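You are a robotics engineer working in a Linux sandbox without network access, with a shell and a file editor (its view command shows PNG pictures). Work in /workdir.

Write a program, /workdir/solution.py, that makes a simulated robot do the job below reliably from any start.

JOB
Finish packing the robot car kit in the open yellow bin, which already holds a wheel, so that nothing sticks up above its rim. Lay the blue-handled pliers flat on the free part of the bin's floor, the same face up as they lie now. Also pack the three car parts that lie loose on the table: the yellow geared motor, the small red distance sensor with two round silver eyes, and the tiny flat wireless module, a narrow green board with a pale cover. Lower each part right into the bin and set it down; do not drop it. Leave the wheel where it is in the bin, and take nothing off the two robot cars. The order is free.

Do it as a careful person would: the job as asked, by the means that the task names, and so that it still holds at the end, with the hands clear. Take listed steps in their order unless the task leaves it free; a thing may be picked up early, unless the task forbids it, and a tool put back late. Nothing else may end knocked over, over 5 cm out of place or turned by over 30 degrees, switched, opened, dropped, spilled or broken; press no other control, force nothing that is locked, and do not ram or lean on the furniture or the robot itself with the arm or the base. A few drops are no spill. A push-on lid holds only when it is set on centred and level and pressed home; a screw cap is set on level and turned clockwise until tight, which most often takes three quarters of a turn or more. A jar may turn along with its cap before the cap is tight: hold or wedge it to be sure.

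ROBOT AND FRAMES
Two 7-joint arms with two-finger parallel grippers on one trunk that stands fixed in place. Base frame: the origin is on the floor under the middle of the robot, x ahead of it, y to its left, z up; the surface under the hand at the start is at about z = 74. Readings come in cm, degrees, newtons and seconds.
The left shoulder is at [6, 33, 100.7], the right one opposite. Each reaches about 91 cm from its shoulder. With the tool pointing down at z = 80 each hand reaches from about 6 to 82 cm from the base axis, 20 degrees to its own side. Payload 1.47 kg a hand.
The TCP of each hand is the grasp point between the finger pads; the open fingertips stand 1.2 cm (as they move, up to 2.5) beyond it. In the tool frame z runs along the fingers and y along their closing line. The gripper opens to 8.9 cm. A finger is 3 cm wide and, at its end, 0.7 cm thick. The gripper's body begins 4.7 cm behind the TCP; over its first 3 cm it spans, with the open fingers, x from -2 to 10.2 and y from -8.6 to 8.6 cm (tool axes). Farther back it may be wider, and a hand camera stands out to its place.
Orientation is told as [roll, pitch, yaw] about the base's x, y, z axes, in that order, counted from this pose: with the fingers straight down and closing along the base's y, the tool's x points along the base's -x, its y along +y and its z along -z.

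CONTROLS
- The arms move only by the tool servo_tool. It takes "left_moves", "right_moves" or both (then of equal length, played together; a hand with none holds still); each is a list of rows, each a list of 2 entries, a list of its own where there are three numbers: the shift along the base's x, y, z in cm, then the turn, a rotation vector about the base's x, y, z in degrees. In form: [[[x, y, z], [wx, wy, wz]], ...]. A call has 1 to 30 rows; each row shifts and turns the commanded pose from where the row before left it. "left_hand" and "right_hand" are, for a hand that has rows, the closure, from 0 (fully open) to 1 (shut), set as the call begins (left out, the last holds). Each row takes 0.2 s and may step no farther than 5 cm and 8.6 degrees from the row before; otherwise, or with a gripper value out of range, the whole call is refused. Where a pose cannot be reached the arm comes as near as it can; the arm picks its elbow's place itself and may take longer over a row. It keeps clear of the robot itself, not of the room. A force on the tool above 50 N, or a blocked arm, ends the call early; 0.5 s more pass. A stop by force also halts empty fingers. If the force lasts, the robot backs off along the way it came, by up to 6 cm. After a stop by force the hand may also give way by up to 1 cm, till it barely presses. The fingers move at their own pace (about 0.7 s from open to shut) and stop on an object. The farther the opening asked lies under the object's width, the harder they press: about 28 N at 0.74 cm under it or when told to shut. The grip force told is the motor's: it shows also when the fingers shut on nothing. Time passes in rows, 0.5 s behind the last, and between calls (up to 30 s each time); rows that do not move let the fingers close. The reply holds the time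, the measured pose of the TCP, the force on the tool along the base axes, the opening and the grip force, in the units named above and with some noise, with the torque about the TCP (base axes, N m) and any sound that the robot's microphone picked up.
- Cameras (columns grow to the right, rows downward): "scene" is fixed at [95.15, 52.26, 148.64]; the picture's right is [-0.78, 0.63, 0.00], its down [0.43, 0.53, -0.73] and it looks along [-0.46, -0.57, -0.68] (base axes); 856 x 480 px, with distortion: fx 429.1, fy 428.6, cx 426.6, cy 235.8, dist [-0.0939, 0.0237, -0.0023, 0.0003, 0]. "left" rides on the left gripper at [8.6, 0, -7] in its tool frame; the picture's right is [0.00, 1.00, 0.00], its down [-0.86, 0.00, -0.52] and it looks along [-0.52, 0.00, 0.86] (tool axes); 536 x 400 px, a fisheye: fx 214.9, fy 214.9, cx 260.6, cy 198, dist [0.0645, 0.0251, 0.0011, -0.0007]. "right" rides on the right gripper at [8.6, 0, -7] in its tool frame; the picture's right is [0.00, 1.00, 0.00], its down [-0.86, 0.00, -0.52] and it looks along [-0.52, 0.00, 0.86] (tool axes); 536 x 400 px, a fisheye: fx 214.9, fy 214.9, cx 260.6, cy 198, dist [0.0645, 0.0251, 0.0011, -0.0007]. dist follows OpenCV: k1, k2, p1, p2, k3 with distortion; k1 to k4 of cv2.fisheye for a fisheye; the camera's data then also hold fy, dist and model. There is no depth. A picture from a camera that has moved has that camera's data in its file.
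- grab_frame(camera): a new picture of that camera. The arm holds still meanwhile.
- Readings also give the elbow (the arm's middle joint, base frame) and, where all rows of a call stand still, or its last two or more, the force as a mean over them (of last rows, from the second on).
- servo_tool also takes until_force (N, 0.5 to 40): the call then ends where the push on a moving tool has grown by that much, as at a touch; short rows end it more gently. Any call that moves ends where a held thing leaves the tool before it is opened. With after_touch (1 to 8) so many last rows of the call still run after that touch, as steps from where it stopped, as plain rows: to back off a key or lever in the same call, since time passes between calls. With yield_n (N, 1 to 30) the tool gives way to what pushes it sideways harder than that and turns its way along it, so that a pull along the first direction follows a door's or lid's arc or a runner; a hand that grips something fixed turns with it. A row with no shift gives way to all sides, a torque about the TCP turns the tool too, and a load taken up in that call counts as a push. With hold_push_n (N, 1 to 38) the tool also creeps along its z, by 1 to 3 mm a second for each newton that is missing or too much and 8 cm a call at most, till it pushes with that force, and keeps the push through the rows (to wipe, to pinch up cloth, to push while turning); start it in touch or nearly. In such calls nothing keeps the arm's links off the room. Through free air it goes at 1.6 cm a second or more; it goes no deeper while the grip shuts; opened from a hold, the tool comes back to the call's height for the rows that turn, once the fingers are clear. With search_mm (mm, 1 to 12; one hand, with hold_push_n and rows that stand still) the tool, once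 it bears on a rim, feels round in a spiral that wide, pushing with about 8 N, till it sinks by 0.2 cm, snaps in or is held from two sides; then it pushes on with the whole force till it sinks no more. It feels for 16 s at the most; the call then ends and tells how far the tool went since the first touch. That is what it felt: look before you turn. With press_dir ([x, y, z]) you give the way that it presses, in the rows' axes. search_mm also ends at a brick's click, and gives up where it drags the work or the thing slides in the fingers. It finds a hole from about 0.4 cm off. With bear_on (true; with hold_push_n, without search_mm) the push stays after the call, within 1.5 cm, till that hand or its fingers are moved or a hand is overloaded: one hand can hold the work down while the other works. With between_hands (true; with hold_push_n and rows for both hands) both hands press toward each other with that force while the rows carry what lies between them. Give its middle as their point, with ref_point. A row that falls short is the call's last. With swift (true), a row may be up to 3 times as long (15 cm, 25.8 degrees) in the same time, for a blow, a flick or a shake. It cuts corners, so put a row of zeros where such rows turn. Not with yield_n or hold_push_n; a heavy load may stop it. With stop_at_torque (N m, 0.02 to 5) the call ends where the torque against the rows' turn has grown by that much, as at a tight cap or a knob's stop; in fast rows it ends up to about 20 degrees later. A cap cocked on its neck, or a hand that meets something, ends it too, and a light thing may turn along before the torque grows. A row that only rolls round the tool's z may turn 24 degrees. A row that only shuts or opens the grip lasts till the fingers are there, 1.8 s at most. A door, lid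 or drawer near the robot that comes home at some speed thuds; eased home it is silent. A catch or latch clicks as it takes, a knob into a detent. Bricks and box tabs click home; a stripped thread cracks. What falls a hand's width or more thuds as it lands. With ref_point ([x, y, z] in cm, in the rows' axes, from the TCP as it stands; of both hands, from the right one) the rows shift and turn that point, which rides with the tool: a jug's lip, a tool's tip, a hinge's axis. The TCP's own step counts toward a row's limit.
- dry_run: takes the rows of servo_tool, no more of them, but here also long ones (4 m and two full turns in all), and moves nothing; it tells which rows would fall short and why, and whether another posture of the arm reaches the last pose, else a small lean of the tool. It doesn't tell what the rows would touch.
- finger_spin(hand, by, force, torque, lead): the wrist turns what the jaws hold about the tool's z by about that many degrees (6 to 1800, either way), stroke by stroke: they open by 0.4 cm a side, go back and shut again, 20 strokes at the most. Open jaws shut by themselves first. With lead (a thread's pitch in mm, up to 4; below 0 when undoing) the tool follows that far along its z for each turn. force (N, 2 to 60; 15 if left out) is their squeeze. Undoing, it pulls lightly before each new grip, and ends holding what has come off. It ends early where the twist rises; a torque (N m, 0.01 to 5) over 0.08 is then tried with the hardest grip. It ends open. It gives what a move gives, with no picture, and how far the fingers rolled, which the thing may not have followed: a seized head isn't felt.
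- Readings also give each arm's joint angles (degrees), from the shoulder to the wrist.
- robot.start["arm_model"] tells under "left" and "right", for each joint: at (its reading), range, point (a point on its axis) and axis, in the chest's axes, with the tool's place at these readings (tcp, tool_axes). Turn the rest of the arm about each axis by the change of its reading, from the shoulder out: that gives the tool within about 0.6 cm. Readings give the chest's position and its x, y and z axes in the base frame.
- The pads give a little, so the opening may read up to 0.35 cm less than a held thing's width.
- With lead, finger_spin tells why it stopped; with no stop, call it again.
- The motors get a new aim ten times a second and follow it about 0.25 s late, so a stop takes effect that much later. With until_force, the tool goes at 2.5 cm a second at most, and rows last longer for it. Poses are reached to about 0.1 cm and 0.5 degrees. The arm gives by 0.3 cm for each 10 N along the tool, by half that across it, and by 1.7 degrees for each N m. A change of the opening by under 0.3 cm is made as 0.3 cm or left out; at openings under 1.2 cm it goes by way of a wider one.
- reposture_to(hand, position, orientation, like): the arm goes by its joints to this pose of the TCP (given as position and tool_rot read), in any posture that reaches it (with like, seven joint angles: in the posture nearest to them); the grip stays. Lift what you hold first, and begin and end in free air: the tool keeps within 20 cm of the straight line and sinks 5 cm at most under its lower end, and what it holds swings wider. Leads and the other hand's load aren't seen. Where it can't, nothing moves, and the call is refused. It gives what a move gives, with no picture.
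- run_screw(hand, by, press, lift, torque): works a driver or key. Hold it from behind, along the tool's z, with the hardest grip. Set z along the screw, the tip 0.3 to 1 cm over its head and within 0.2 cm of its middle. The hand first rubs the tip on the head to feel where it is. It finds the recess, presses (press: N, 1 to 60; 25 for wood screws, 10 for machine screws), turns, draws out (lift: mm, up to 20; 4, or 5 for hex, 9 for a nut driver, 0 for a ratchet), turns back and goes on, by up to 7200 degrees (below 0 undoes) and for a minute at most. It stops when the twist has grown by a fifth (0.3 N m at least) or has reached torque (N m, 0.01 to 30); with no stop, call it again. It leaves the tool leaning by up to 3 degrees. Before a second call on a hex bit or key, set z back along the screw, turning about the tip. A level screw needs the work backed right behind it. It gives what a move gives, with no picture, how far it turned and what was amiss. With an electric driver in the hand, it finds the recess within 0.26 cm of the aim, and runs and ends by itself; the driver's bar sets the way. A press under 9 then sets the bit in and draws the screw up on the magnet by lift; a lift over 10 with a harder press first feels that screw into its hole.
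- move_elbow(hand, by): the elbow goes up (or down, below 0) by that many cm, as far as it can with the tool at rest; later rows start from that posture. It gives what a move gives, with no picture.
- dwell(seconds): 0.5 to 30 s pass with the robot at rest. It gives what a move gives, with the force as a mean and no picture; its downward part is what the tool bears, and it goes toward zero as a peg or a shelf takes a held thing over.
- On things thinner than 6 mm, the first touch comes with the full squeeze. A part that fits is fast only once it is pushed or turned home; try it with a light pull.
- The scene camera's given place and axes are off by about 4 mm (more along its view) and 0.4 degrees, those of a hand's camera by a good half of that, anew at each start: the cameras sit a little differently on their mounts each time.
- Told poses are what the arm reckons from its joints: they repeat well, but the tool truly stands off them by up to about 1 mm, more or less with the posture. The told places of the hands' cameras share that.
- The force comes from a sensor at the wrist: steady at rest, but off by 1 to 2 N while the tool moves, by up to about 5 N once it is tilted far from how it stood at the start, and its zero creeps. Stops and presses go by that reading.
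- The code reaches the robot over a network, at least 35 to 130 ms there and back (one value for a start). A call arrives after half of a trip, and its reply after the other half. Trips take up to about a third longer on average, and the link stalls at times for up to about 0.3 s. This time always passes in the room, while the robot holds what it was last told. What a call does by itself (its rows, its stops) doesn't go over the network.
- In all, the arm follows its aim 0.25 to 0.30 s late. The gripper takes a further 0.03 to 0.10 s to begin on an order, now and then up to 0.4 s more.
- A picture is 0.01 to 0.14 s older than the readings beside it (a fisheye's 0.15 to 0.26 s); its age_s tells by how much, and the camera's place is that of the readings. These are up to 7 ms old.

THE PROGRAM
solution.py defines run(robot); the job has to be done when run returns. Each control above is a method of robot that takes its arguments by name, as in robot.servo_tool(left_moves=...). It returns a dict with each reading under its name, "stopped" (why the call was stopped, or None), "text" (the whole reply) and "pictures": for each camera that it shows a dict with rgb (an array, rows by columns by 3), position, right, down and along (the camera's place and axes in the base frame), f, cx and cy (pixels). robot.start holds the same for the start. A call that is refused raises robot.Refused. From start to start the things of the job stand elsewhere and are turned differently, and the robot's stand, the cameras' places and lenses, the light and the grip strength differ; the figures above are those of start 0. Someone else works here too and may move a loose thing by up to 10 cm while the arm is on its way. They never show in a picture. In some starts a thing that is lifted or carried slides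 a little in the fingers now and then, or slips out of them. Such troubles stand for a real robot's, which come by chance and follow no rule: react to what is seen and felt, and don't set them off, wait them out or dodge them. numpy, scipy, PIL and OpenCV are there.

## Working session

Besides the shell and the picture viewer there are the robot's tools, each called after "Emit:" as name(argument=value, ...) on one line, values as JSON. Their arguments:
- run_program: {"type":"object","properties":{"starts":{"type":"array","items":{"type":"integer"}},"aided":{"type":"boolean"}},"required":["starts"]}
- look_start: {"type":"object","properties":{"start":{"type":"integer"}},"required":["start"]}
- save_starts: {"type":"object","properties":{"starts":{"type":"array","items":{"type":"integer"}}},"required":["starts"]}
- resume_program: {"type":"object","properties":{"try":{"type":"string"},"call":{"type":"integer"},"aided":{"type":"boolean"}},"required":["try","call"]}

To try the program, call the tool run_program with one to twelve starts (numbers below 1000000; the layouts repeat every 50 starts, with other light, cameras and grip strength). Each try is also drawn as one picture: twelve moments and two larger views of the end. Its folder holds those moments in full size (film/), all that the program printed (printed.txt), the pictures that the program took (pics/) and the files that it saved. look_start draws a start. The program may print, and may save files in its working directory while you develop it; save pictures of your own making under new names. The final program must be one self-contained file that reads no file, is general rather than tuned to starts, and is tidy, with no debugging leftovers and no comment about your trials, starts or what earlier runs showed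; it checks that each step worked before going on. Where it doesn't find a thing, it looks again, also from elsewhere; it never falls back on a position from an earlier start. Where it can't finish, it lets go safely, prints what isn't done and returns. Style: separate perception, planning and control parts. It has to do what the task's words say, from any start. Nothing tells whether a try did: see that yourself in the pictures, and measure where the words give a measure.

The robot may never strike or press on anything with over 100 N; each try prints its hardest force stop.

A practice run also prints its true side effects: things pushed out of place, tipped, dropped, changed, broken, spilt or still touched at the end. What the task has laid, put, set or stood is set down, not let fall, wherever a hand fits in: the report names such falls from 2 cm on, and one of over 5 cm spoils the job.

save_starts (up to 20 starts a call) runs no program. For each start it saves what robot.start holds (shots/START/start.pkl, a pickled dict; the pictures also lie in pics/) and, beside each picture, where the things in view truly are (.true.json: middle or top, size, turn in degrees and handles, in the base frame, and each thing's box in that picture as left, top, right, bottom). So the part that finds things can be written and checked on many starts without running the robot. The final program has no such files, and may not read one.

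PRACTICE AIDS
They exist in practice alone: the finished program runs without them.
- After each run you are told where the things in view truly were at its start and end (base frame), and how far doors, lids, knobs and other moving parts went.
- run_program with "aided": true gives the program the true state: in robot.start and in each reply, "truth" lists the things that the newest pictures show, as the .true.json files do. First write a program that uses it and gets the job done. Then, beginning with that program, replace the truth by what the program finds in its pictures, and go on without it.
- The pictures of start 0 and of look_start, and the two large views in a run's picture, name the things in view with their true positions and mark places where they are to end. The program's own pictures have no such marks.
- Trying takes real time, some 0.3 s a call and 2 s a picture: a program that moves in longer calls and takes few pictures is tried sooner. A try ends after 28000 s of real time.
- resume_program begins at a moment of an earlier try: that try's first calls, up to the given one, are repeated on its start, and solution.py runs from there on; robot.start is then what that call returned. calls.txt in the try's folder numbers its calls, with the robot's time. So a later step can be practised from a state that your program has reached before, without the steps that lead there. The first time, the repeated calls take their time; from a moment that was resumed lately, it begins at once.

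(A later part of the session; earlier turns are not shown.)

```bash
cd /workdir && wc -l src/*.py; cat src/a_head.py src/b_geometry.py
```

```text
   16 src/a_head.py
  192 src/b_geometry.py
  121 src/bb_things.py
  147 src/c_view.py
  190 src/d_match.py
   94 src/e_bin.py
  130 src/f_space.py
  452 src/g_plan.py
  475 src/h_control.py
 1817 total
"""Pack the pliers, the geared motor, the distance sensor and the wireless module into the yellow bin.

Parts: geometry (hand, arm, things, bin), perception (hand cameras only), planning (grasps, set-downs,
viewpoints) and control (moves and the job itself). Lengths are in cm, angles in degrees, forces in N.
"""
import functools
import heapq
import itertools
from dataclasses import dataclass, field, replace

import cv2
import numpy as np
from scipy import ndimage
from scipy.optimize import minimize
from scipy.spatial.transform import Rotation

# ======================================================================================================
# Geometry
# ======================================================================================================

TABLE_Z = 74.0
FULL_OPENING = 8.9
FINGERS_DOWN = np.diag([-1.0, 1.0, -1.0])
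UP = np.array([0.0, 0.0, 1.0])


def turn(yaw=0.0, pitch=0.0, roll=0.0):
    return Rotation.from_euler("ZYX", [yaw, pitch, roll], degrees=True).as_matrix()


def tool_axes(yaw, tilt=0.0, lean=0.0):
    """Tool axes as columns. Tilt raises the camera's side, lean turns about the fingers' width."""
    return turn(yaw, tilt, lean) @ FINGERS_DOWN


def tool_angles(axes):
    """Yaw, tilt and lean of the tool."""
    return Rotation.from_matrix(axes @ FINGERS_DOWN).as_euler("ZYX", degrees=True)


def wrap(angle):
    return (angle + 180.0) % 360.0 - 180.0


def bearing(vector):
    return float(np.degrees(np.arctan2(vector[1], vector[0])))


def heading(angle):
    return turn(angle)[:, 0]


def steps(low, high, spacing):
    return np.linspace(low, high, int(np.ceil(abs(high - low) / spacing - 1e-6)) + 1)


def lattice(*axes):
    return np.stack(np.meshgrid(*axes, indexing="ij"), -1).reshape(-1, len(axes)).astype(float)


def segment(a, b, spacing):
    a, b = np.asarray(a, float), np.asarray(b, float)
    return np.linspace(a, b, len(steps(0, np.linalg.norm(b - a), spacing)))


def polyline(corners, spacing):
    return np.vstack([segment(a, b, spacing) for a, b in zip(corners[:-1], corners[1:])])


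def box_surface(x, y, z, spacing):
    points = lattice(*(steps(*span, spacing) for span in (x, y, z)))
    low, high = points.min(0), points.max(0)
    return points[(np.isclose(points, low) | np.isclose(points, high)).any(1)]


@dataclass
class Pose:
    """A place and axes (as columns) in the frame of whatever holds it."""
    position: np.ndarray
    axes: np.ndarray

    def apply(self, points):
        return np.asarray(points, float) @ self.axes.T + self.position

    def inverse(self):
        return Pose(-self.position @ self.axes, self.axes.T)

    def shifted(self, shift):
        return Pose(self.position + np.asarray(shift, float), self.axes)

    def __matmul__(self, other):
        return Pose(self.apply(other.position), self.axes @ other.axes)


def angle_between(first, second):
    return np.degrees(np.arccos(np.clip(((first * second).sum() - 1) / 2, -1, 1)))


def alike(a, b, distance=0.8, angle=25.0):
    return np.linalg.norm(a.position - b.position) < distance and angle_between(a.axes, b.axes) < angle


def flat_pose(x, y, yaw, z=TABLE_Z):
    return Pose(np.array([x, y, z], float), turn(yaw))


def tip_reach(opening):
    """How far the fingertips stand beyond the TCP; the linkage pushes them out as they close."""
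    return np.sqrt(5.5 ** 2 - (opening / 2 - 0.9) ** 2) - 3.0


def finger_parts(opening):
    """Point sets of the tips, shanks and links of both fingers, in the tool frame."""
    tip, inner = tip_reach(opening), opening / 2
    knuckle = np.array([0.0, 5.3 + 0.42 * opening, -3.6 - 0.25 * opening])
    link = polyline([[0, inner + 0.2, tip - 4], [0, inner + 1.5, tip - 3.3], knuckle,
                     [0, 5.0, knuckle[2] - 2.3]], 0.7)
    parts = [box_surface((-1.5, 1.5), (inner, inner + 0.7), (tip - 1.0, tip), 0.75),
             box_surface((-1.5, 1.5), (inner, inner + 1.0), (tip - 4.0, tip - 1.0), 1.0),
             np.vstack([link + [side, 0, 0] for side in (-0.6, 0.6)])]
    return parts + [part * [1, -1, 1] for part in parts]


def body_points():
    """Surface points of the gripper's body, its camera and the wrist flange, in the tool frame."""
    parts = [box_surface((-5.7, -3.3), (-1.6, 1.6), (-11.6, -8.0), 1.2),
             lattice(steps(-2, 3, 1.7), steps(-4, 4, 1.6), [-4.6]),
             segment([3.6, 0, -11.3], [8, 0, -8.4], 0.6)]
    for z in steps(-4.6, -15.1, 1.0):
        share = (-4.6 - z) / 10.5
        back, front = -2 - 1.7 * share, 3 + 0.7 * share
        half, cut = 5.25 - 0.55 * share ** 2, 0.8 + 1.7 * share
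        side = polyline([[back, 0, z], [back, half - cut, z], [back + cut, half, z], [front - cut, half, z],
                         [front, half - cut, z], [front, 0, z]], 1.3)
        parts += [side, side * [1, -1, 1]]
    for y in (-1.3, 0.0, 1.3):
        parts.append(polyline([[7.4, y, -7.5], [9.6, y, -6.3], [10.9, y, -8.3], [8.9, y, -9.5], [7.4, y, -7.5]], 1.0))
    circle = np.array([heading(angle) for angle in range(0, 360, 20)])
    parts += [circle * 4.6 + [0, 0, z] for z in steps(-16.5, -28.5, 1.5)]
    return np.unique(np.vstack(parts).round(2), axis=0)


BODY_POINTS = body_points()


@functools.lru_cache(maxsize=None)
def hand_points(opening):
    return np.vstack(finger_parts(opening) + [BODY_POINTS])


class Kinematics:
    """One arm's chain, built from the robot's own model."""

    def __init__(self, start, hand):
        model = start["arm_model"][hand]
        chest = Pose(np.array(start["chest position"]), np.array(start["chest axes"]).T)
        self.at = np.radians(model["at"])
        self.low, self.high = np.radians(model["range"]).T + [[0.06], [-0.06]]
        self.high[3] = min(self.high[3], np.radians(170))
        self.points = chest.apply(model["point"])
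        self.axes = np.array(model["axis"]) @ chest.axes.T
        self.axes /= np.linalg.norm(self.axes, axis=1, keepdims=True)
        self.tool = chest @ Pose(np.array(model["tcp"]),
                                 Rotation.from_matrix(np.array(model["tool_axes"]).T).as_matrix())
        self.shoulder = self.points[0]

    def forward(self, joints):
        """The tool's pose, and a point on and the direction of each joint's axis."""
        rotation, shift = np.eye(3), np.zeros(3)
        points, axes = np.zeros((7, 3)), np.zeros((7, 3))
        for i, step in enumerate(Rotation.from_rotvec(self.axes * (joints - self.at)[:, None]).as_matrix()):
            points[i], axes[i] = rotation @ self.points[i] + shift, rotation @ self.axes[i]
            rotation = rotation @ step
            shift = points[i] - rotation @ self.points[i]
        return Pose(shift, rotation) @ self.tool, points, axes

    def tracks(self, joints, poses):
        """Whether the arm can go through the poses without a jump of its joints or a straight wrist."""
        for pose in poses:
            last, joints = joints, self.solve(pose, joints)
            if joints is None or np.abs(joints - last).max() > 0.7 or joints[5] < 0.1:
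                return False
        return True

    def elbow_up(self, pose):
        """Rough joint angles for a pose, with the elbow up."""
        azimuth = bearing(pose.position - 28 * pose.axes[:, 2] - self.shoulder)
        joints = np.array([np.radians(azimuth) * self.axes[0, 2], 0.3, 0.0, 1.6, 0.0, 1.2, 0.0])
        tool, _, axes = self.forward(joints)
        joints[6] = np.radians(wrap(tool_angles(pose.axes)[0] - tool_angles(tool.axes)[0])) * np.sign(axes[6, 2])
        return joints

    def solve(self, pose, near=None):
        """Joint angles (radians) for the pose, elbow up or near the given ones; None where it is out of reach."""
        joints = self.elbow_up(pose) if near is None else near
        for _ in range(40):
            joints = np.clip(joints, self.low, self.high)
            tool, points, axes = self.forward(joints)
            error = np.r_[pose.position - tool.position,
                          20 * Rotation.from_matrix(pose.axes @ tool.axes.T).as_rotvec()]
            if np.linalg.norm(error) < 0.05:
                return joints
            jacobian = np.vstack([np.cross(axes, tool.position - points).T, 20 * axes.T])
            jacobian[:, 2] = 0.0
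            step = np.linalg.solve(jacobian.T @ jacobian + 0.5 * np.eye(7), jacobian.T @ error)
            joints = joints + step * min(1.0, 0.4 / np.abs(step).max())
        return None
```

```bash
cd /workdir && cat src/bb_things.py src/g_plan.py
```

```text
@dataclass
class Block:
    colour: str
    pose: Pose
    half: np.ndarray

    def distance(self, points):
        """Signed distance of points from the block."""
        beyond = np.abs(self.pose.inverse().apply(points)) - self.half
        return np.linalg.norm(np.maximum(beyond, 0), axis=-1) + np.minimum(beyond.max(-1), 0)


def block(colour, x, y, z):
    spans = np.array([x, y, z], float)
    return Block(colour, Pose(spans.mean(1), np.eye(3)), np.ptp(spans, axis=1) / 2)


def bar(colour, a, b, width, height):
    """A block lying along the level line from a to b."""
    a, b = np.array(a, float), np.array(b, float)
    return Block(colour, Pose(np.r_[(a + b) / 2, 0.0], turn(bearing(b - a))),
                 np.array([np.linalg.norm(b - a), width, height]) / 2)


@dataclass
class Site:
    """A place to pinch a thing, in its own frame: the line to close along and the width met there.

    On one handle of the pliers, `free_side` points to the other handle. That side has to ride higher,
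    or the hinge swings open.
    """
    point: tuple
    across: tuple
    width: float
    cost: float = 0.0
    free_side: tuple = None


@dataclass(eq=False)
class Kind:
    """A thing to pack: coloured blocks about its middle, with x along its length.

    Its slot is the place in the bin that leaves room for the others, with x counted toward the wheel's side;
    for the pliers it is how far their front half may reach that way.
    """
    name: str
    blocks: list
    key_colour: str
    key_points: list
    key_area: tuple
    rolls: tuple
    sites: list
    grain: float
    slot: tuple

    @functools.lru_cache(maxsize=None)
    def points(self, spacing=0.6):
        return np.vstack([part.pose.apply(box_surface(*np.c_[-part.half, part.half], spacing)) for part in self.blocks])

    def distance(self, points):
        return np.min([part.distance(points) for part in self.blocks], axis=0)

    def resting(self, x, y, yaw, roll, floor=TABLE_Z):
        """Its pose when it lies on a level surface, rolled about its length."""
        axes = turn(yaw, 0, roll)
        return Pose(np.array([x, y, floor - (self.points(20.0) @ axes[2]).min()]), axes)


PLIERS = Kind(
    "pliers",
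    [part for side in (1, -1) for part in (
        bar("blue", (-8.5, 2.0 * side), (-2.6, 2.0 * side), 1.25, 1.3),
        bar("blue", (-2.6, 2.0 * side), (1.5, 1.4 * side), 1.3, 1.3),
        bar("metal", (1.5, 1.35 * side), (3.8, 0.5 * side), 0.8, 0.9))]
    + [block("metal", (3.5, 6.2), (-1.15, 1.15), (-0.8, 0.5)), block("metal", (6.2, 8.6), (-0.65, 0.65), (-0.4, 0.4))],
    "blue", [(-3.5, 1.9, 0), (-3.5, -1.9, 0), (-3.5, 0, 0)], (4.0, 45.0), (0,),
    [Site((along, 1.92 * side, 0), (0.1 * side, 1, 0), 1.44, cost, (0, -side, 0))
     for side in (1, -1) for along, cost in ((-2.0, 0.0), (-3.2, 0.4))], 0.25, (-1.0, 0.0))
MOTOR = Kind(
    "geared motor",
    [block("yellow", (-0.4, 3.15), (-0.92, 0.92), (-1.1, 1.1)), block("yellow", (-1.55, -0.4), (-0.9, 0.9), (-0.9, 0.9)),
     block("metal", (-2.6, -1.55), (-0.75, 0.75), (-0.9, 0.9)), block("dark", (-3.1, -2.6), (-0.75, 0.75), (-0.85, 0.85))],
    "yellow", [(0.8, 0, 0)], (4.0, 22.0), (0,),
    [Site((along, 0, 0), (0, 1, 0), 1.83, cost) for along, cost in ((0.5, 0.0), (1.8, 0.5), (-0.6, 0.6))]
    + [Site((0, 0, 0), (1, 0, 0), 6.35, 1.5)], 0.15, (3.3, -0.3))
SENSOR = Kind(
    "distance sensor",
    [block("red", (-2.25, 2.25), (0.45, 0.65), (-1.05, 1.05))]
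    + [block("metal", (middle - 0.72, middle + 0.72), (-0.8, 0.45), (-0.7, 0.7)) for middle in (-1.0, 1.0)],
    "red", [(0, 0.55, 0)], (0.3, 14.0), (17, 90, -90),
    [Site((0, 0, 0), (0, 1, 0), 1.6), Site((0, 0, 0), (0, 0, 1), 2.1), Site((0, 0.2, 0), (1, 0, 0), 4.5, 0.5)], 0.12, (3.8, -4.2))
MODULE = Kind(
    "wireless module",
    [block("dark", (-1.9, -0.8), (-0.78, 0.78), (-0.25, 0.0)), block("white", (-0.8, 1.1), (-0.8, 0.8), (-0.25, 0.2)),
     block("green", (1.1, 1.87), (-0.78, 0.78), (-0.25, -0.05))],
    "green", [(1.5, 0, 0)], (0.2, 3.5), (0,),
    [Site((along, 0, 0), (0, 1, 0), 1.6, cost) for along, cost in ((0.0, 0.0), (-1.15, 0.6), (1.15, 0.6))]
    + [Site((0, 0, 0), (1, 0, 0), 3.8, 0.8)], 0.12, (3.8, -8.2))
KINDS = (PLIERS, MOTOR, MODULE, SENSOR)

# The bin, in a frame on the table under its middle; its low front faces -y.
RIM_HEIGHT = 12.3
FLOOR_HEIGHT = 0.4
BIN_FACES = {"side": (1, 0, 0, 7.8), "back": (0, 1, 0, 12.2), "front": (0, -1, 0, 12.2), "top": (0, 0, 1, 0), "foot": (0, 0, -1, 0)}
HALF_OUTLINE = [
    ((7.47, -11.74, 12.3), (7.47, 11.65, 12.3), "side", "top"), ((0, 11.65, 12.3), (7.47, 11.65, 12.3), "back", "top"),
    ((7.11, -11.01, 0), (7.11, 11.14, 0), "side", "foot"), ((0, 11.14, 0), (7.11, 11.14, 0), "back", "foot"),
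    ((0, -11.01, 0), (7.11, -11.01, 0), "front", "foot"), ((7.11, 11.14, 0), (7.47, 11.65, 12.3), "side", "back"),
    ((7.11, -11.01, 0), (7.47, -11.74, 12.3), "side", "front"), ((0, -11.75, 6.36), (6.5, -11.75, 6.36), "front", "top"),
    ((6.5, -11.75, 6.36), (6.5, -11.74, 12.3), "front", "top")]
BIN_EDGES = np.array([np.multiply(edge[:2], [side, 1, 1]) for side in (1, -1) for edge in HALF_OUTLINE])
BIN_EDGE_FACES = np.array([[np.multiply(BIN_FACES[face], [side, 1, 1, 1]) for face in edge[2:]]
                           for side in (1, -1) for edge in HALF_OUTLINE])
BIN_WALLS = [block("yellow", *spans) for spans in (
    ((6.85, 7.5), (-11.7, 11.7), (-1, 12.5)), ((-7.5, -6.85), (-11.7, 11.7), (-1, 12.5)),
    ((-7, 7), (11.0, 11.7), (-1, 12.5)), ((-7, 7), (9.3, 11.1), (9.5, 11.3)), ((-7, 7), (-11.7, -10.9), (-1, 6.8)),
    ((6.3, 7.2), (-11.7, -11.0), (-1, 12.5)), ((-7.2, -6.3), (-11.7, -11.0), (-1, 12.5)))]
WHEEL_RADIUS = 3.3
WHEEL_HEIGHT = 2.9


# ======================================================================================================
# Planning
# ======================================================================================================

SAFE_Z = TABLE_Z + 26.0
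STAND_OFF = 7.0
TIP_GAP = 0.1
LAST_DESCENT = 0.6
RELEASE_PLAY = 0.6
ARM_RADIUS = 6.0
REGRASP_COST = 2.0
LEVELS = (FLOOR_HEIGHT, 1.1, 2.2, 3.1)
CRADLE_ROLL = 22.0
LONGEST_SLIDE = 5.5
NARROW_OPENING = 1.5
LEAST_ROOM = 0.25


def lowest(pose, points):
    return pose.apply(points)[:, 2].min()


def at_height(pose, points, height):
    """The pose raised or lowered so that the lowest of the points is at that height."""
    return pose.shifted(UP * (height - lowest(pose, points)))


def blend(start, end, spacing, extra_yaw=0.0):
    """Poses from start (left out) to end along a straight line, with the tool's angles changing evenly."""
    first = tool_angles(start.axes)
    change = wrap(tool_angles(end.axes) - first) + [extra_yaw, 0, 0]
    count = int(np.ceil(max(np.linalg.norm(end.position - start.position) / spacing, np.abs(change).sum() / 8.0, 1)))
    return [Pose(start.position + share * (end.position - start.position), tool_axes(*(first + share * change)))
            for share in np.arange(1, count + 1) / count]


def through(poses, spacing=3.0):
    return [pose for start, end in zip(poses, poses[1:]) if not alike(start, end, 0.05, 0.3) for pose in blend(start, end, spacing)]


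def clearance(obstacles, poses, points):
    return float(obstacles(np.array([pose.apply(points) for pose in poses])).min())


def reaches(kinematics, obstacles, pose):
    """Whether the arm gets to the pose with its forearm clear of everything."""
    joints = kinematics.solve(pose)
    if joints is None:
        return False
    links = polyline(kinematics.forward(joints)[1][3:], 4.0)
    return links[:, 2].min() > TABLE_Z + ARM_RADIUS + 1 and obstacles(links).min() > ARM_RADIUS


def way_up(kinematics, obstacles, pose, points, height):
    """A pose at that height which a straight, clear line from the given pose leads to, or None."""
    top = at_height(pose, points, max(height, lowest(pose, points)))
    home = bearing(kinematics.shoulder - pose.position)
    back = -pose.axes[:, 2] * (top.position[2] - pose.position[2]) / max(-pose.axes[2, 2], 0.3) * [1, 1, 0]
    shifts = [0 * back, 0.5 * back, back] + [pull * heading(home + side) for pull in (2.5, 5, 10, 16, 24) for side in (0, 40, -40)]
    rooms = {}
    for share, enough in ((1.0, 1.5), (0.6, 0.7)):
        needed = min(share * clearance(obstacles, [pose], points) - 0.3, enough)
        for number, end in enumerate(map(top.shifted, shifts)):
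            if number not in rooms:
                rooms[number] = clearance(obstacles, blend(pose, end, 1.5), points)
            if rooms[number] > needed:
                if reaches(kinematics, obstacles, end):
                    return end
                rooms[number] = -np.inf
    return None


def viewpoint(kinematics, mount, place, tilts, height=SAFE_Z):
    """A pose with the hand that high and its camera over the place, or as near to it as the arm reaches."""
    outward = bearing(place - kinematics.shoulder)
    for pull, tilt in itertools.product((0, 3, 6, 9, 12, -4, -8), tilts):
        axes = tool_axes(outward + 180, tilt)
        pose = at_height(Pose(place - pull * heading(outward) - axes @ mount.position, axes), hand_points(FULL_OPENING), height)
        if kinematics.solve(pose.shifted(heading(outward))) is not None and kinematics.solve(pose) is not None:
            return pose
    return None


def low_viewpoint(kinematics, mount, obstacles, place):
    """A slanting pose as low over the place as there is room for, with a pose high above that leads to it; or None."""
    points = hand_points(NARROW_OPENING)
    for height in (4.0, 7.0, 11.0, 16.0):
        pose = viewpoint(kinematics, mount, place, (45,), TABLE_Z + height)
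        if pose is not None and clearance(obstacles, [pose], points) > 2.0 and reaches(kinematics, obstacles, pose):
            entry = way_up(kinematics, obstacles, pose, points, SAFE_Z)
            if entry is not None:
                return entry, pose
    return None


@dataclass
class Load:
    """A thing in the fingers: its pose in the tool frame, and its own axis that pointed up as it lay."""
    kind: Kind
    site: Site
    held: Pose
    width: float
    up: np.ndarray

    @property
    def points(self):
        return np.vstack([hand_points(round(self.width, 1)), self.held.apply(self.kind.points(0.9))])

    def sighting(self, tool):
        return Sighting(self.kind, tool @ self.held, 1.0)

    def free_side_rise(self, tool):
        return np.degrees(np.arcsin((tool.axes @ self.held.axes @ self.site.free_side)[2]))

    def cradled(self, tool, rise=CRADLE_ROLL):
        """The tool rolled so that gravity draws the pliers shut."""
        if self.site.free_side is None:
            return tool
        length = np.cross(tool.axes @ self.held.axes @ self.site.free_side, UP)
        roll = length / np.linalg.norm(length) * (rise - self.free_side_rise(tool))
        return Pose(tool.position, Rotation.from_rotvec(roll, degrees=True).as_matrix() @ tool.axes)


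@dataclass
class Grasp:
    """A way to pinch a thing: at which site, from which side and how the tool is turned there.

    The mapped outline of the clutter is generous and takes in soft wires and shadows. Where it leaves no room,
    the hand comes down `aside` of the grasp and slides in from there, so nothing can be nudged by more than that.
    """
    kind: Kind
    site: Site
    flip: int
    skew: float
    tilt: float
    lean: float
    play: float
    aside: tuple = (0.0, 0.0, 0.0)

    @property
    def slides(self):
        return any(self.aside)

    @property
    def opening(self):
        skew, height = np.radians(abs(self.skew)), np.ptp(self.kind.points(20.0)[:, 2]) + 0.2
        pad_length = min(3.0, 2 * height / max(abs(np.sin(np.radians(2 * self.tilt))), 0.01))
        return min(self.site.width / np.cos(skew) + pad_length * np.tan(skew) + 2 * self.play, FULL_OPENING)

    def tool_pose(self, thing):
        """Fingertips just above the surface, with the low part of the pads about the site."""
        corners = thing.apply(self.kind.points(20.0))
        axes = tool_axes(bearing(thing.axes @ self.site.across) + 90 * self.flip + self.skew, self.tilt, self.lean)
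        tip = tip_reach(self.site.width)
        pad = lattice(steps(-1.5, 1.5, 0.25), [0], steps(tip - 3, tip, 0.1)) @ axes.T
        middle = pad[pad[:, 2] - pad[:, 2].min() < np.ptp(corners[:, 2]) - 0.2].mean(0)
        tips = lattice([-1.5, 1.5], np.array([-1, 1]) * (self.opening / 2 + 0.7), [tip])
        return at_height(Pose(thing.apply(self.site.point) - middle, axes), tips, corners[:, 2].min() + TIP_GAP)

    def load(self, thing):
        """How the thing sits in the fingers once the pads have squared it up."""
        local = self.tool_pose(thing).inverse() @ thing
        point, across = local.apply(self.site.point), local.axes @ self.site.across
        if self.kind is not PLIERS:
            axes = Rotation.align_vectors([[0, np.sign(across[1]), 0]], [across])[0].as_matrix() @ local.axes
            local = Pose(point - axes @ self.site.point, axes)
        up = np.eye(3)[np.argmax(np.abs(thing.axes[2]))]
        return Load(self.kind, self.site, local.shifted([0, -point[1], 0]), self.site.width, up * np.sign(thing.axes[2] @ up))

    def hover(self, thing):
        """The tool's pose before its last, vertical descent."""
        height = np.ptp(thing.apply(self.kind.points(20.0))[:, 2]) + 0.2
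        return self.tool_pose(thing).shifted(UP * max(LAST_DESCENT, height * self.slides))

    def approach(self, thing):
        """The tool's poses along its fingers, from the stand-off down to the height at which it hovers."""
        low = self.hover(thing).shifted(self.aside)
        return [low.shifted(-low.axes[:, 2] * back) for back in steps(STAND_OFF, 0.0, 1.2)]

    def same_way(self, other):
        return self.site is other.site and self.flip == other.flip and abs(self.tilt - other.tilt) < 15

    def awkwardness(self):
        return (self.site.cost + (self.tilt / 25) ** 2 * 0.5 + abs(self.skew) / 20 + abs(self.lean) / 30
                + 0.6 * (1.0 - self.play) * (self.kind is not PLIERS))


def grasp_choices(kind, thing):
    for site in kind.sites:
        if abs((thing.axes @ site.across)[2]) > 0.4:
            continue
        lengthwise = site.width > 3
        skews = (0,) if kind is PLIERS else (0, -10, 10, -18, 18) if lengthwise else (0, -15, 15, -30, 30, -42, 42)
        leans = (0,) if kind is MODULE or lengthwise else (0, -10, 10, -20, 20)
        plays = (0.55,) if kind is PLIERS else (1.0, 0.5)
        for values in itertools.product((1, -1), skews, (0, -10, 10, -20, 20, -30, 30, 40, 48, 55, 61), leans, plays):
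            if not (values[1] and values[3]):
                yield Grasp(kind, site, *values)


def grasp_room(grasp, thing, obstacles):
    """The least clearance of the hand on its way down to the grasp, or to where it begins to slide."""
    pose = grasp.tool_pose(thing)
    if lowest(pose, BODY_POINTS) < TABLE_Z + 0.8:
        return -1.0
    return clearance(obstacles, grasp.approach(thing) + [pose] * (not grasp.slides), hand_points(round(grasp.opening, 1)))


def crowding(room):
    return 2.4 * max(0.0, 1.2 - room) ** 2 + 0.25 * max(0.0, 3.0 - room)


def shortest_slide(grasp, thing, obstacles):
    """The grasp with the shortest slide that begins in the clear, and what that costs; or None."""
    shifts = np.array([length * heading(angle) for length in steps(0.5, LONGEST_SLIDE, 0.5) for angle in range(0, 360, 15)])
    points = replace(grasp, aside=tuple(shifts[0])).hover(thing).apply(hand_points(round(grasp.opening, 1)))
    room = obstacles(points)
    for group in np.split(points[np.argsort(room)], [40, 200]):
        shifts = shifts[(obstacles(group + shifts[:, None]) > LEAST_ROOM).all(1)]
    for shift in shifts[:20]:
        sliding = replace(grasp, aside=tuple(shift))
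        if grasp_room(sliding, thing, obstacles) > LEAST_ROOM:
            return sliding, 1.5 * np.linalg.norm(shift) + 0.04 * (room < LEAST_ROOM).sum()
    return None


class FloorPlan:
    """Finds where in the bin, and with the hand turned how, a held thing can be set down from above."""
    CELL = 0.25
    LOW = np.array([-24.0, -28.0, 0.0])
    HIGH = np.array([24.0, 28.0, 14.0])

    def __init__(self, scene, kind, slack=0.0):
        self.kind, self.slack = kind, slack
        axes = [steps(low, high, self.CELL) for low, high in zip(self.LOW, self.HIGH)]
        places = lattice(axes[0], axes[1], [0]).reshape(len(axes[0]), -1, 3)
        fixed, packed = scene.prisms(places, kind)
        values = np.minimum(prism_distances(fixed, axes[2]), 1.6 * prism_distances(packed, axes[2]))
        self.values, self.strides = values.ravel(), np.array(values.strides) // values.itemsize
        self.mirror = np.array([1.0 if scene.wheel[0] >= 0 else -1.0, 1.0])
        self.last = all(other is kind or other in scene.packed for other in KINDS)
        self.shuffle = np.random.default_rng(0).permutation
        self.hand_spots = {}
        self.spots = lattice(steps(-6, 6, 0.25), steps(-10, 9, 0.25), [0])

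    def cells(self, points):
        return np.round((points - self.LOW) / self.CELL).astype(int)

    def narrow(self, points, spots, room):
        """Those of the spots where points about the TCP stay clear, and by how much."""
        cells = self.shuffle(self.cells(points[points[:, 2] < self.HIGH[2]]) @ self.strides)
        shifts = np.round(spots / self.CELL).astype(int) @ self.strides
        for group in np.split(cells, [12, 48, 160]):
            if len(group) and len(spots):
                room = np.minimum(room, self.values[shifts[:, None] + group].min(1))
                clear = room > 0.3 - 0.2 * self.slack
                spots, shifts, room = spots[clear], shifts[clear], room[clear]
        return spots, room

    def room_for_hand(self, opening, tilt, lean, level):
        """For each yaw that fits at all: its rotation, the spots and the clearance at each."""
        key = (opening, tilt, lean, level)
        if key not in self.hand_spots:
            hand = hand_points(opening)
            points = at_height(Pose(np.zeros(3), tool_axes(0, tilt, lean)), hand, level).apply(hand)
            fits = [(rotation, *self.narrow(points @ rotation.T, self.spots, np.inf))
                    for rotation in map(turn, range(0, 360, 10))]
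            self.hand_spots[key] = [fit for fit in fits if len(fit[1])]
        return self.hand_spots[key]

    def hindrance(self, points, spots):
        """For each spot, how much a thing with these points about it is in the way of those still to come."""
        if self.last:
            return 0.0
        points, spots = points[:, :2] * self.mirror, spots[:, :2] * self.mirror
        middle = (points.min(0) + points.max(0)) / 2
        if self.kind is PLIERS:
            return 0.7 * np.maximum(0, spots[:, 0] + points[points[:, 1] < middle[1], 0].max() - self.kind.slot[0])
        return np.abs(spots + middle - self.kind.slot) @ [0.3, 0.5]

    def options(self, load, level):
        """Tool poses at touch-down in the bin's frame with their costs, cheapest first."""
        thing, corners = load.held.apply(self.kind.points(0.9)), load.held.apply(self.kind.points(20.0))
        opening = round(min(load.width + RELEASE_PLAY, FULL_OPENING), 1)
        points, up = np.vstack([thing, hand_points(opening)]), load.held.axes @ load.up
        underside = corners - np.outer(corners @ up - (corners @ up).min(), up)
        found = []
        for tilt, lean in itertools.product(range(-20, 41, 5), range(-25, 26, 5)):
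            pose = at_height(Pose(np.zeros(3), tool_axes(0, tilt, lean)), points, level)
            fall = pose.apply(underside)[:, 2].max() - level
            if fall > 1.5 + 0.3 * self.slack or (pose.axes @ up)[2] < np.cos(np.radians(22 + 4 * self.slack)):
                continue
            if load.site.free_side and load.free_side_rise(pose) < 8.0 - 2.0 * self.slack:
                continue
            for rotation, spots, room in self.room_for_hand(opening, tilt, lean, level):
                turned = Pose(np.zeros(3), rotation) @ pose
                spots, room = self.narrow(turned.apply(thing), spots, room)
                if len(spots):
                    costs = (5.0 * np.maximum(0, 0.85 - room) ** 2 + 0.25 * np.maximum(0, 1.5 - room) + 0.4 * fall ** 2
                             + self.hindrance(turned.apply(corners), spots))
                    found.append((float(costs.min()), turned.shifted(spots[np.argmin(costs)])))
        return sorted(found, key=lambda item: item[0])


def over_bin(pose, points):
    return at_height(pose, points, TABLE_Z + RIM_HEIGHT + 2.5)


def first_reachable(kinematics, obstacles, bin_pose, options, points):
    for cost, pose in options[:40]:
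        if all(reaches(kinematics, obstacles, step) for step in (bin_pose @ pose, over_bin(bin_pose @ pose, points))):
            return cost, pose
    return np.inf, None


@dataclass
class Plan:
    """Which hand takes a thing and how; without a target in the bin it first brings it out into the open."""
    hand: str
    grasp: Grasp
    entry: Pose
    target: Pose
    level: float
    cost: float
    strain: float


def clear_grasps(kind, thing, obstacles, shunned):
    """Grasps that leave the hand room, with their costs, cheapest first. Each is looked into only when its turn comes."""
    queue = [(grasp.awkwardness() + 1.5 * sum(map(grasp.same_way, shunned)), number, "new", grasp)
             for number, grasp in enumerate(grasp_choices(kind, thing))]
    heapq.heapify(queue)
    while queue:
        cost, number, state, grasp = heapq.heappop(queue)
        if state == "clear":
            yield cost, grasp
        elif state == "new":
            room = grasp_room(grasp, thing, obstacles)
            if room >= 0:
                heapq.heappush(queue, (cost + crowding(max(room, LEAST_ROOM)), number, "clear" if room > LEAST_ROOM else "tight", grasp))
        elif slide := shortest_slide(grasp, thing, obstacles):
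            heapq.heappush(queue, (cost + slide[1], number, "clear", slide[0]))


def plain_set_down(floor, thing):
    """The level in the bin (its floor, if there is room) and the cost of setting down from a plain grasp."""
    grasps = [grasp for grasp in grasp_choices(floor.kind, thing)
              if grasp.awkwardness() < 0.1 and grasp.tilt >= 0]
    for level in LEVELS:
        costs = [cost for grasp in grasps for cost, _ in floor.options(grasp.load(thing), level)[:1]]
        if costs:
            return level, min(costs)
    return FLOOR_HEIGHT, 5.0


def plan_pick(scene, sighting, arms, last_hand, shunned):
    """The cheapest clear and reachable grasp, counting what it leaves for setting the thing down."""
    kind, thing = sighting.kind, sighting.pose
    obstacles, floor = scene.obstacle_field(kind), FloorPlan(scene, kind)
    level, plain_cost = plain_set_down(floor, thing)
    best, options = None, {}
    for cost, grasp in clear_grasps(kind, thing, obstacles, shunned):
        if best is not None and (cost + plain_cost - 0.9 >= best.cost or len(options) >= 60):
            break
        key = (id(grasp.site), grasp.flip, grasp.tilt, grasp.lean)
        if key in options:
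            continue
        tool, stand_off, load = grasp.tool_pose(thing), grasp.approach(thing)[0], grasp.load(thing)
        for hand, kinematics in arms.items():
            outward = heading(bearing(thing.position - kinematics.shoulder))
            if not all(reaches(kinematics, obstacles, pose) for pose in (tool.shifted(outward), stand_off)):
                continue
            entry = way_up(kinematics, obstacles, stand_off, hand_points(round(grasp.opening, 1)), SAFE_Z)
            lifted = lift_off(obstacles, grasp, load, tool)
            if entry is None or way_up(kinematics, obstacles, lifted, load.points, SAFE_Z) is None:
                continue
            if key not in options:
                options[key] = floor.options(load, level)
            place_cost, target = first_reachable(kinematics, obstacles, scene.bin_pose, options[key], load.points)
            if place_cost > plain_cost + REGRASP_COST:
                place_cost, target = plain_cost + REGRASP_COST, None
            stretch = np.linalg.norm((thing.position - kinematics.shoulder)[:2])
            total = cost + place_cost + 0.005 * stretch + 0.05 * (hand != last_hand)
            if best is None or total < best.cost:
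                best = Plan(hand, grasp, entry, target, level, total, cost)
    return best


def plan_set_down(scene, kinematics, load, tool, level, shunned):
    """The best tool pose at touch-down in the bin's frame, rather one that turns the tool little, or None."""
    axes = (scene.bin_pose.inverse() @ tool).axes
    options = [(cost + angle_between(pose.axes, axes) / 200 + sum(alike(pose, other, 2.0, 40.0) for other in shunned), pose)
               for cost, pose in FloorPlan(scene, load.kind, 1.0).options(load, level)]
    options.sort(key=lambda item: item[0])
    return first_reachable(kinematics, scene.obstacle_field(), scene.bin_pose, options, load.points)[1]


def lift_off(obstacles, grasp, load, tool):
    """Where to lift a load first: straight up or, where there is more room that way, back along the fingers."""
    if grasp.slides:
        return tool.shifted(grasp.aside - STAND_OFF * tool.axes[:, 2])
    ends = [tool.shifted(5.0 * (1 - share) * UP - share * STAND_OFF * tool.axes[:, 2]) for share in (0.0, 0.5, 1.0)]
    return min(ends, key=lambda end: sum(np.maximum(0, 1.5 - obstacles(pose.apply(load.points))).sum() for pose in blend(tool, end, 1.0)))


def crossings(load, start, end):
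    """Ways between two poses at one height: direct, or turning the upright tool at the end or at the start."""
    def upright(place, pose):
        tool = load.cradled(Pose(place.position, tool_axes(tool_angles(pose.axes)[0])))
        return at_height(tool, load.points, lowest(place, load.points))

    legs = [(load.cradled(start), load.cradled(end)), (start, load.cradled(end)),
            (upright(end, start), upright(end, end)), (upright(start, start), upright(start, end))]
    for first, last in legs:
        short = wrap(tool_angles(last.axes)[0] - tool_angles(first.axes)[0])
        for extra_yaw in (0.0, -360.0 * np.sign(short)):
            yield through([start, first]) + blend(first, last, 3.0, extra_yaw) + through([last, end])


def plan_carry(scene, kinematics, load, tool, joints, goal):
    """Closely spaced poses on the lowest clear way to the goal, or None."""
    obstacles, points = scene.obstacle_field(), load.points
    least = max(lowest(goal, points), min(lowest(tool, points), SAFE_Z))
    for height in steps(least, max(least, SAFE_Z), 3.0):
        start, end = (way_up(kinematics, obstacles, pose, points, height) for pose in (tool, goal))
        if start is None or end is None:
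            continue
        for crossing in crossings(load, start, end):
            poses = through([tool, start]) + crossing + through([end, goal])
            if clearance(obstacles, crossing, points) > 1.5 and kinematics.tracks(joints, poses):
                return poses
    return None


def open_place(scene, kinematics, load, tool):
    """A pose near by that sets the held thing down in the open, with the tool turned as it is."""
    obstacles, clutter, points = scene.obstacle_field(), scene.clutter, load.points
    tool = load.cradled(tool, 10.0)
    thing = (tool @ load.held).position
    margin = ndimage.distance_transform_edt(clutter.table) * clutter.CELL
    room = np.minimum(obstacles.values[:, :, 12:].min(2) / 1.6, np.minimum(obstacles.values.min(2), margin))[::3, ::3].ravel()
    places = lattice(clutter.axes[0][::3], clutter.axes[1][::3], [thing[2]])
    stretch = np.linalg.norm((places - kinematics.shoulder)[:, :2], axis=1)
    costs = (np.maximum(0, 6.5 - room) ** 2 + 0.1 * np.linalg.norm(places - thing, axis=1)
             + 0.5 * np.maximum(0, stretch - 66) + 0.5 * np.maximum(0, 40 - stretch))
    for index in np.argsort(costs)[:300]:
        pose = at_height(tool.shifted(places[index] - thing), points, TABLE_Z)
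        if room[index] > 3 and clearance(obstacles, [pose], points) > 1.5 and reaches(kinematics, obstacles, pose):
            return pose
    return None
```

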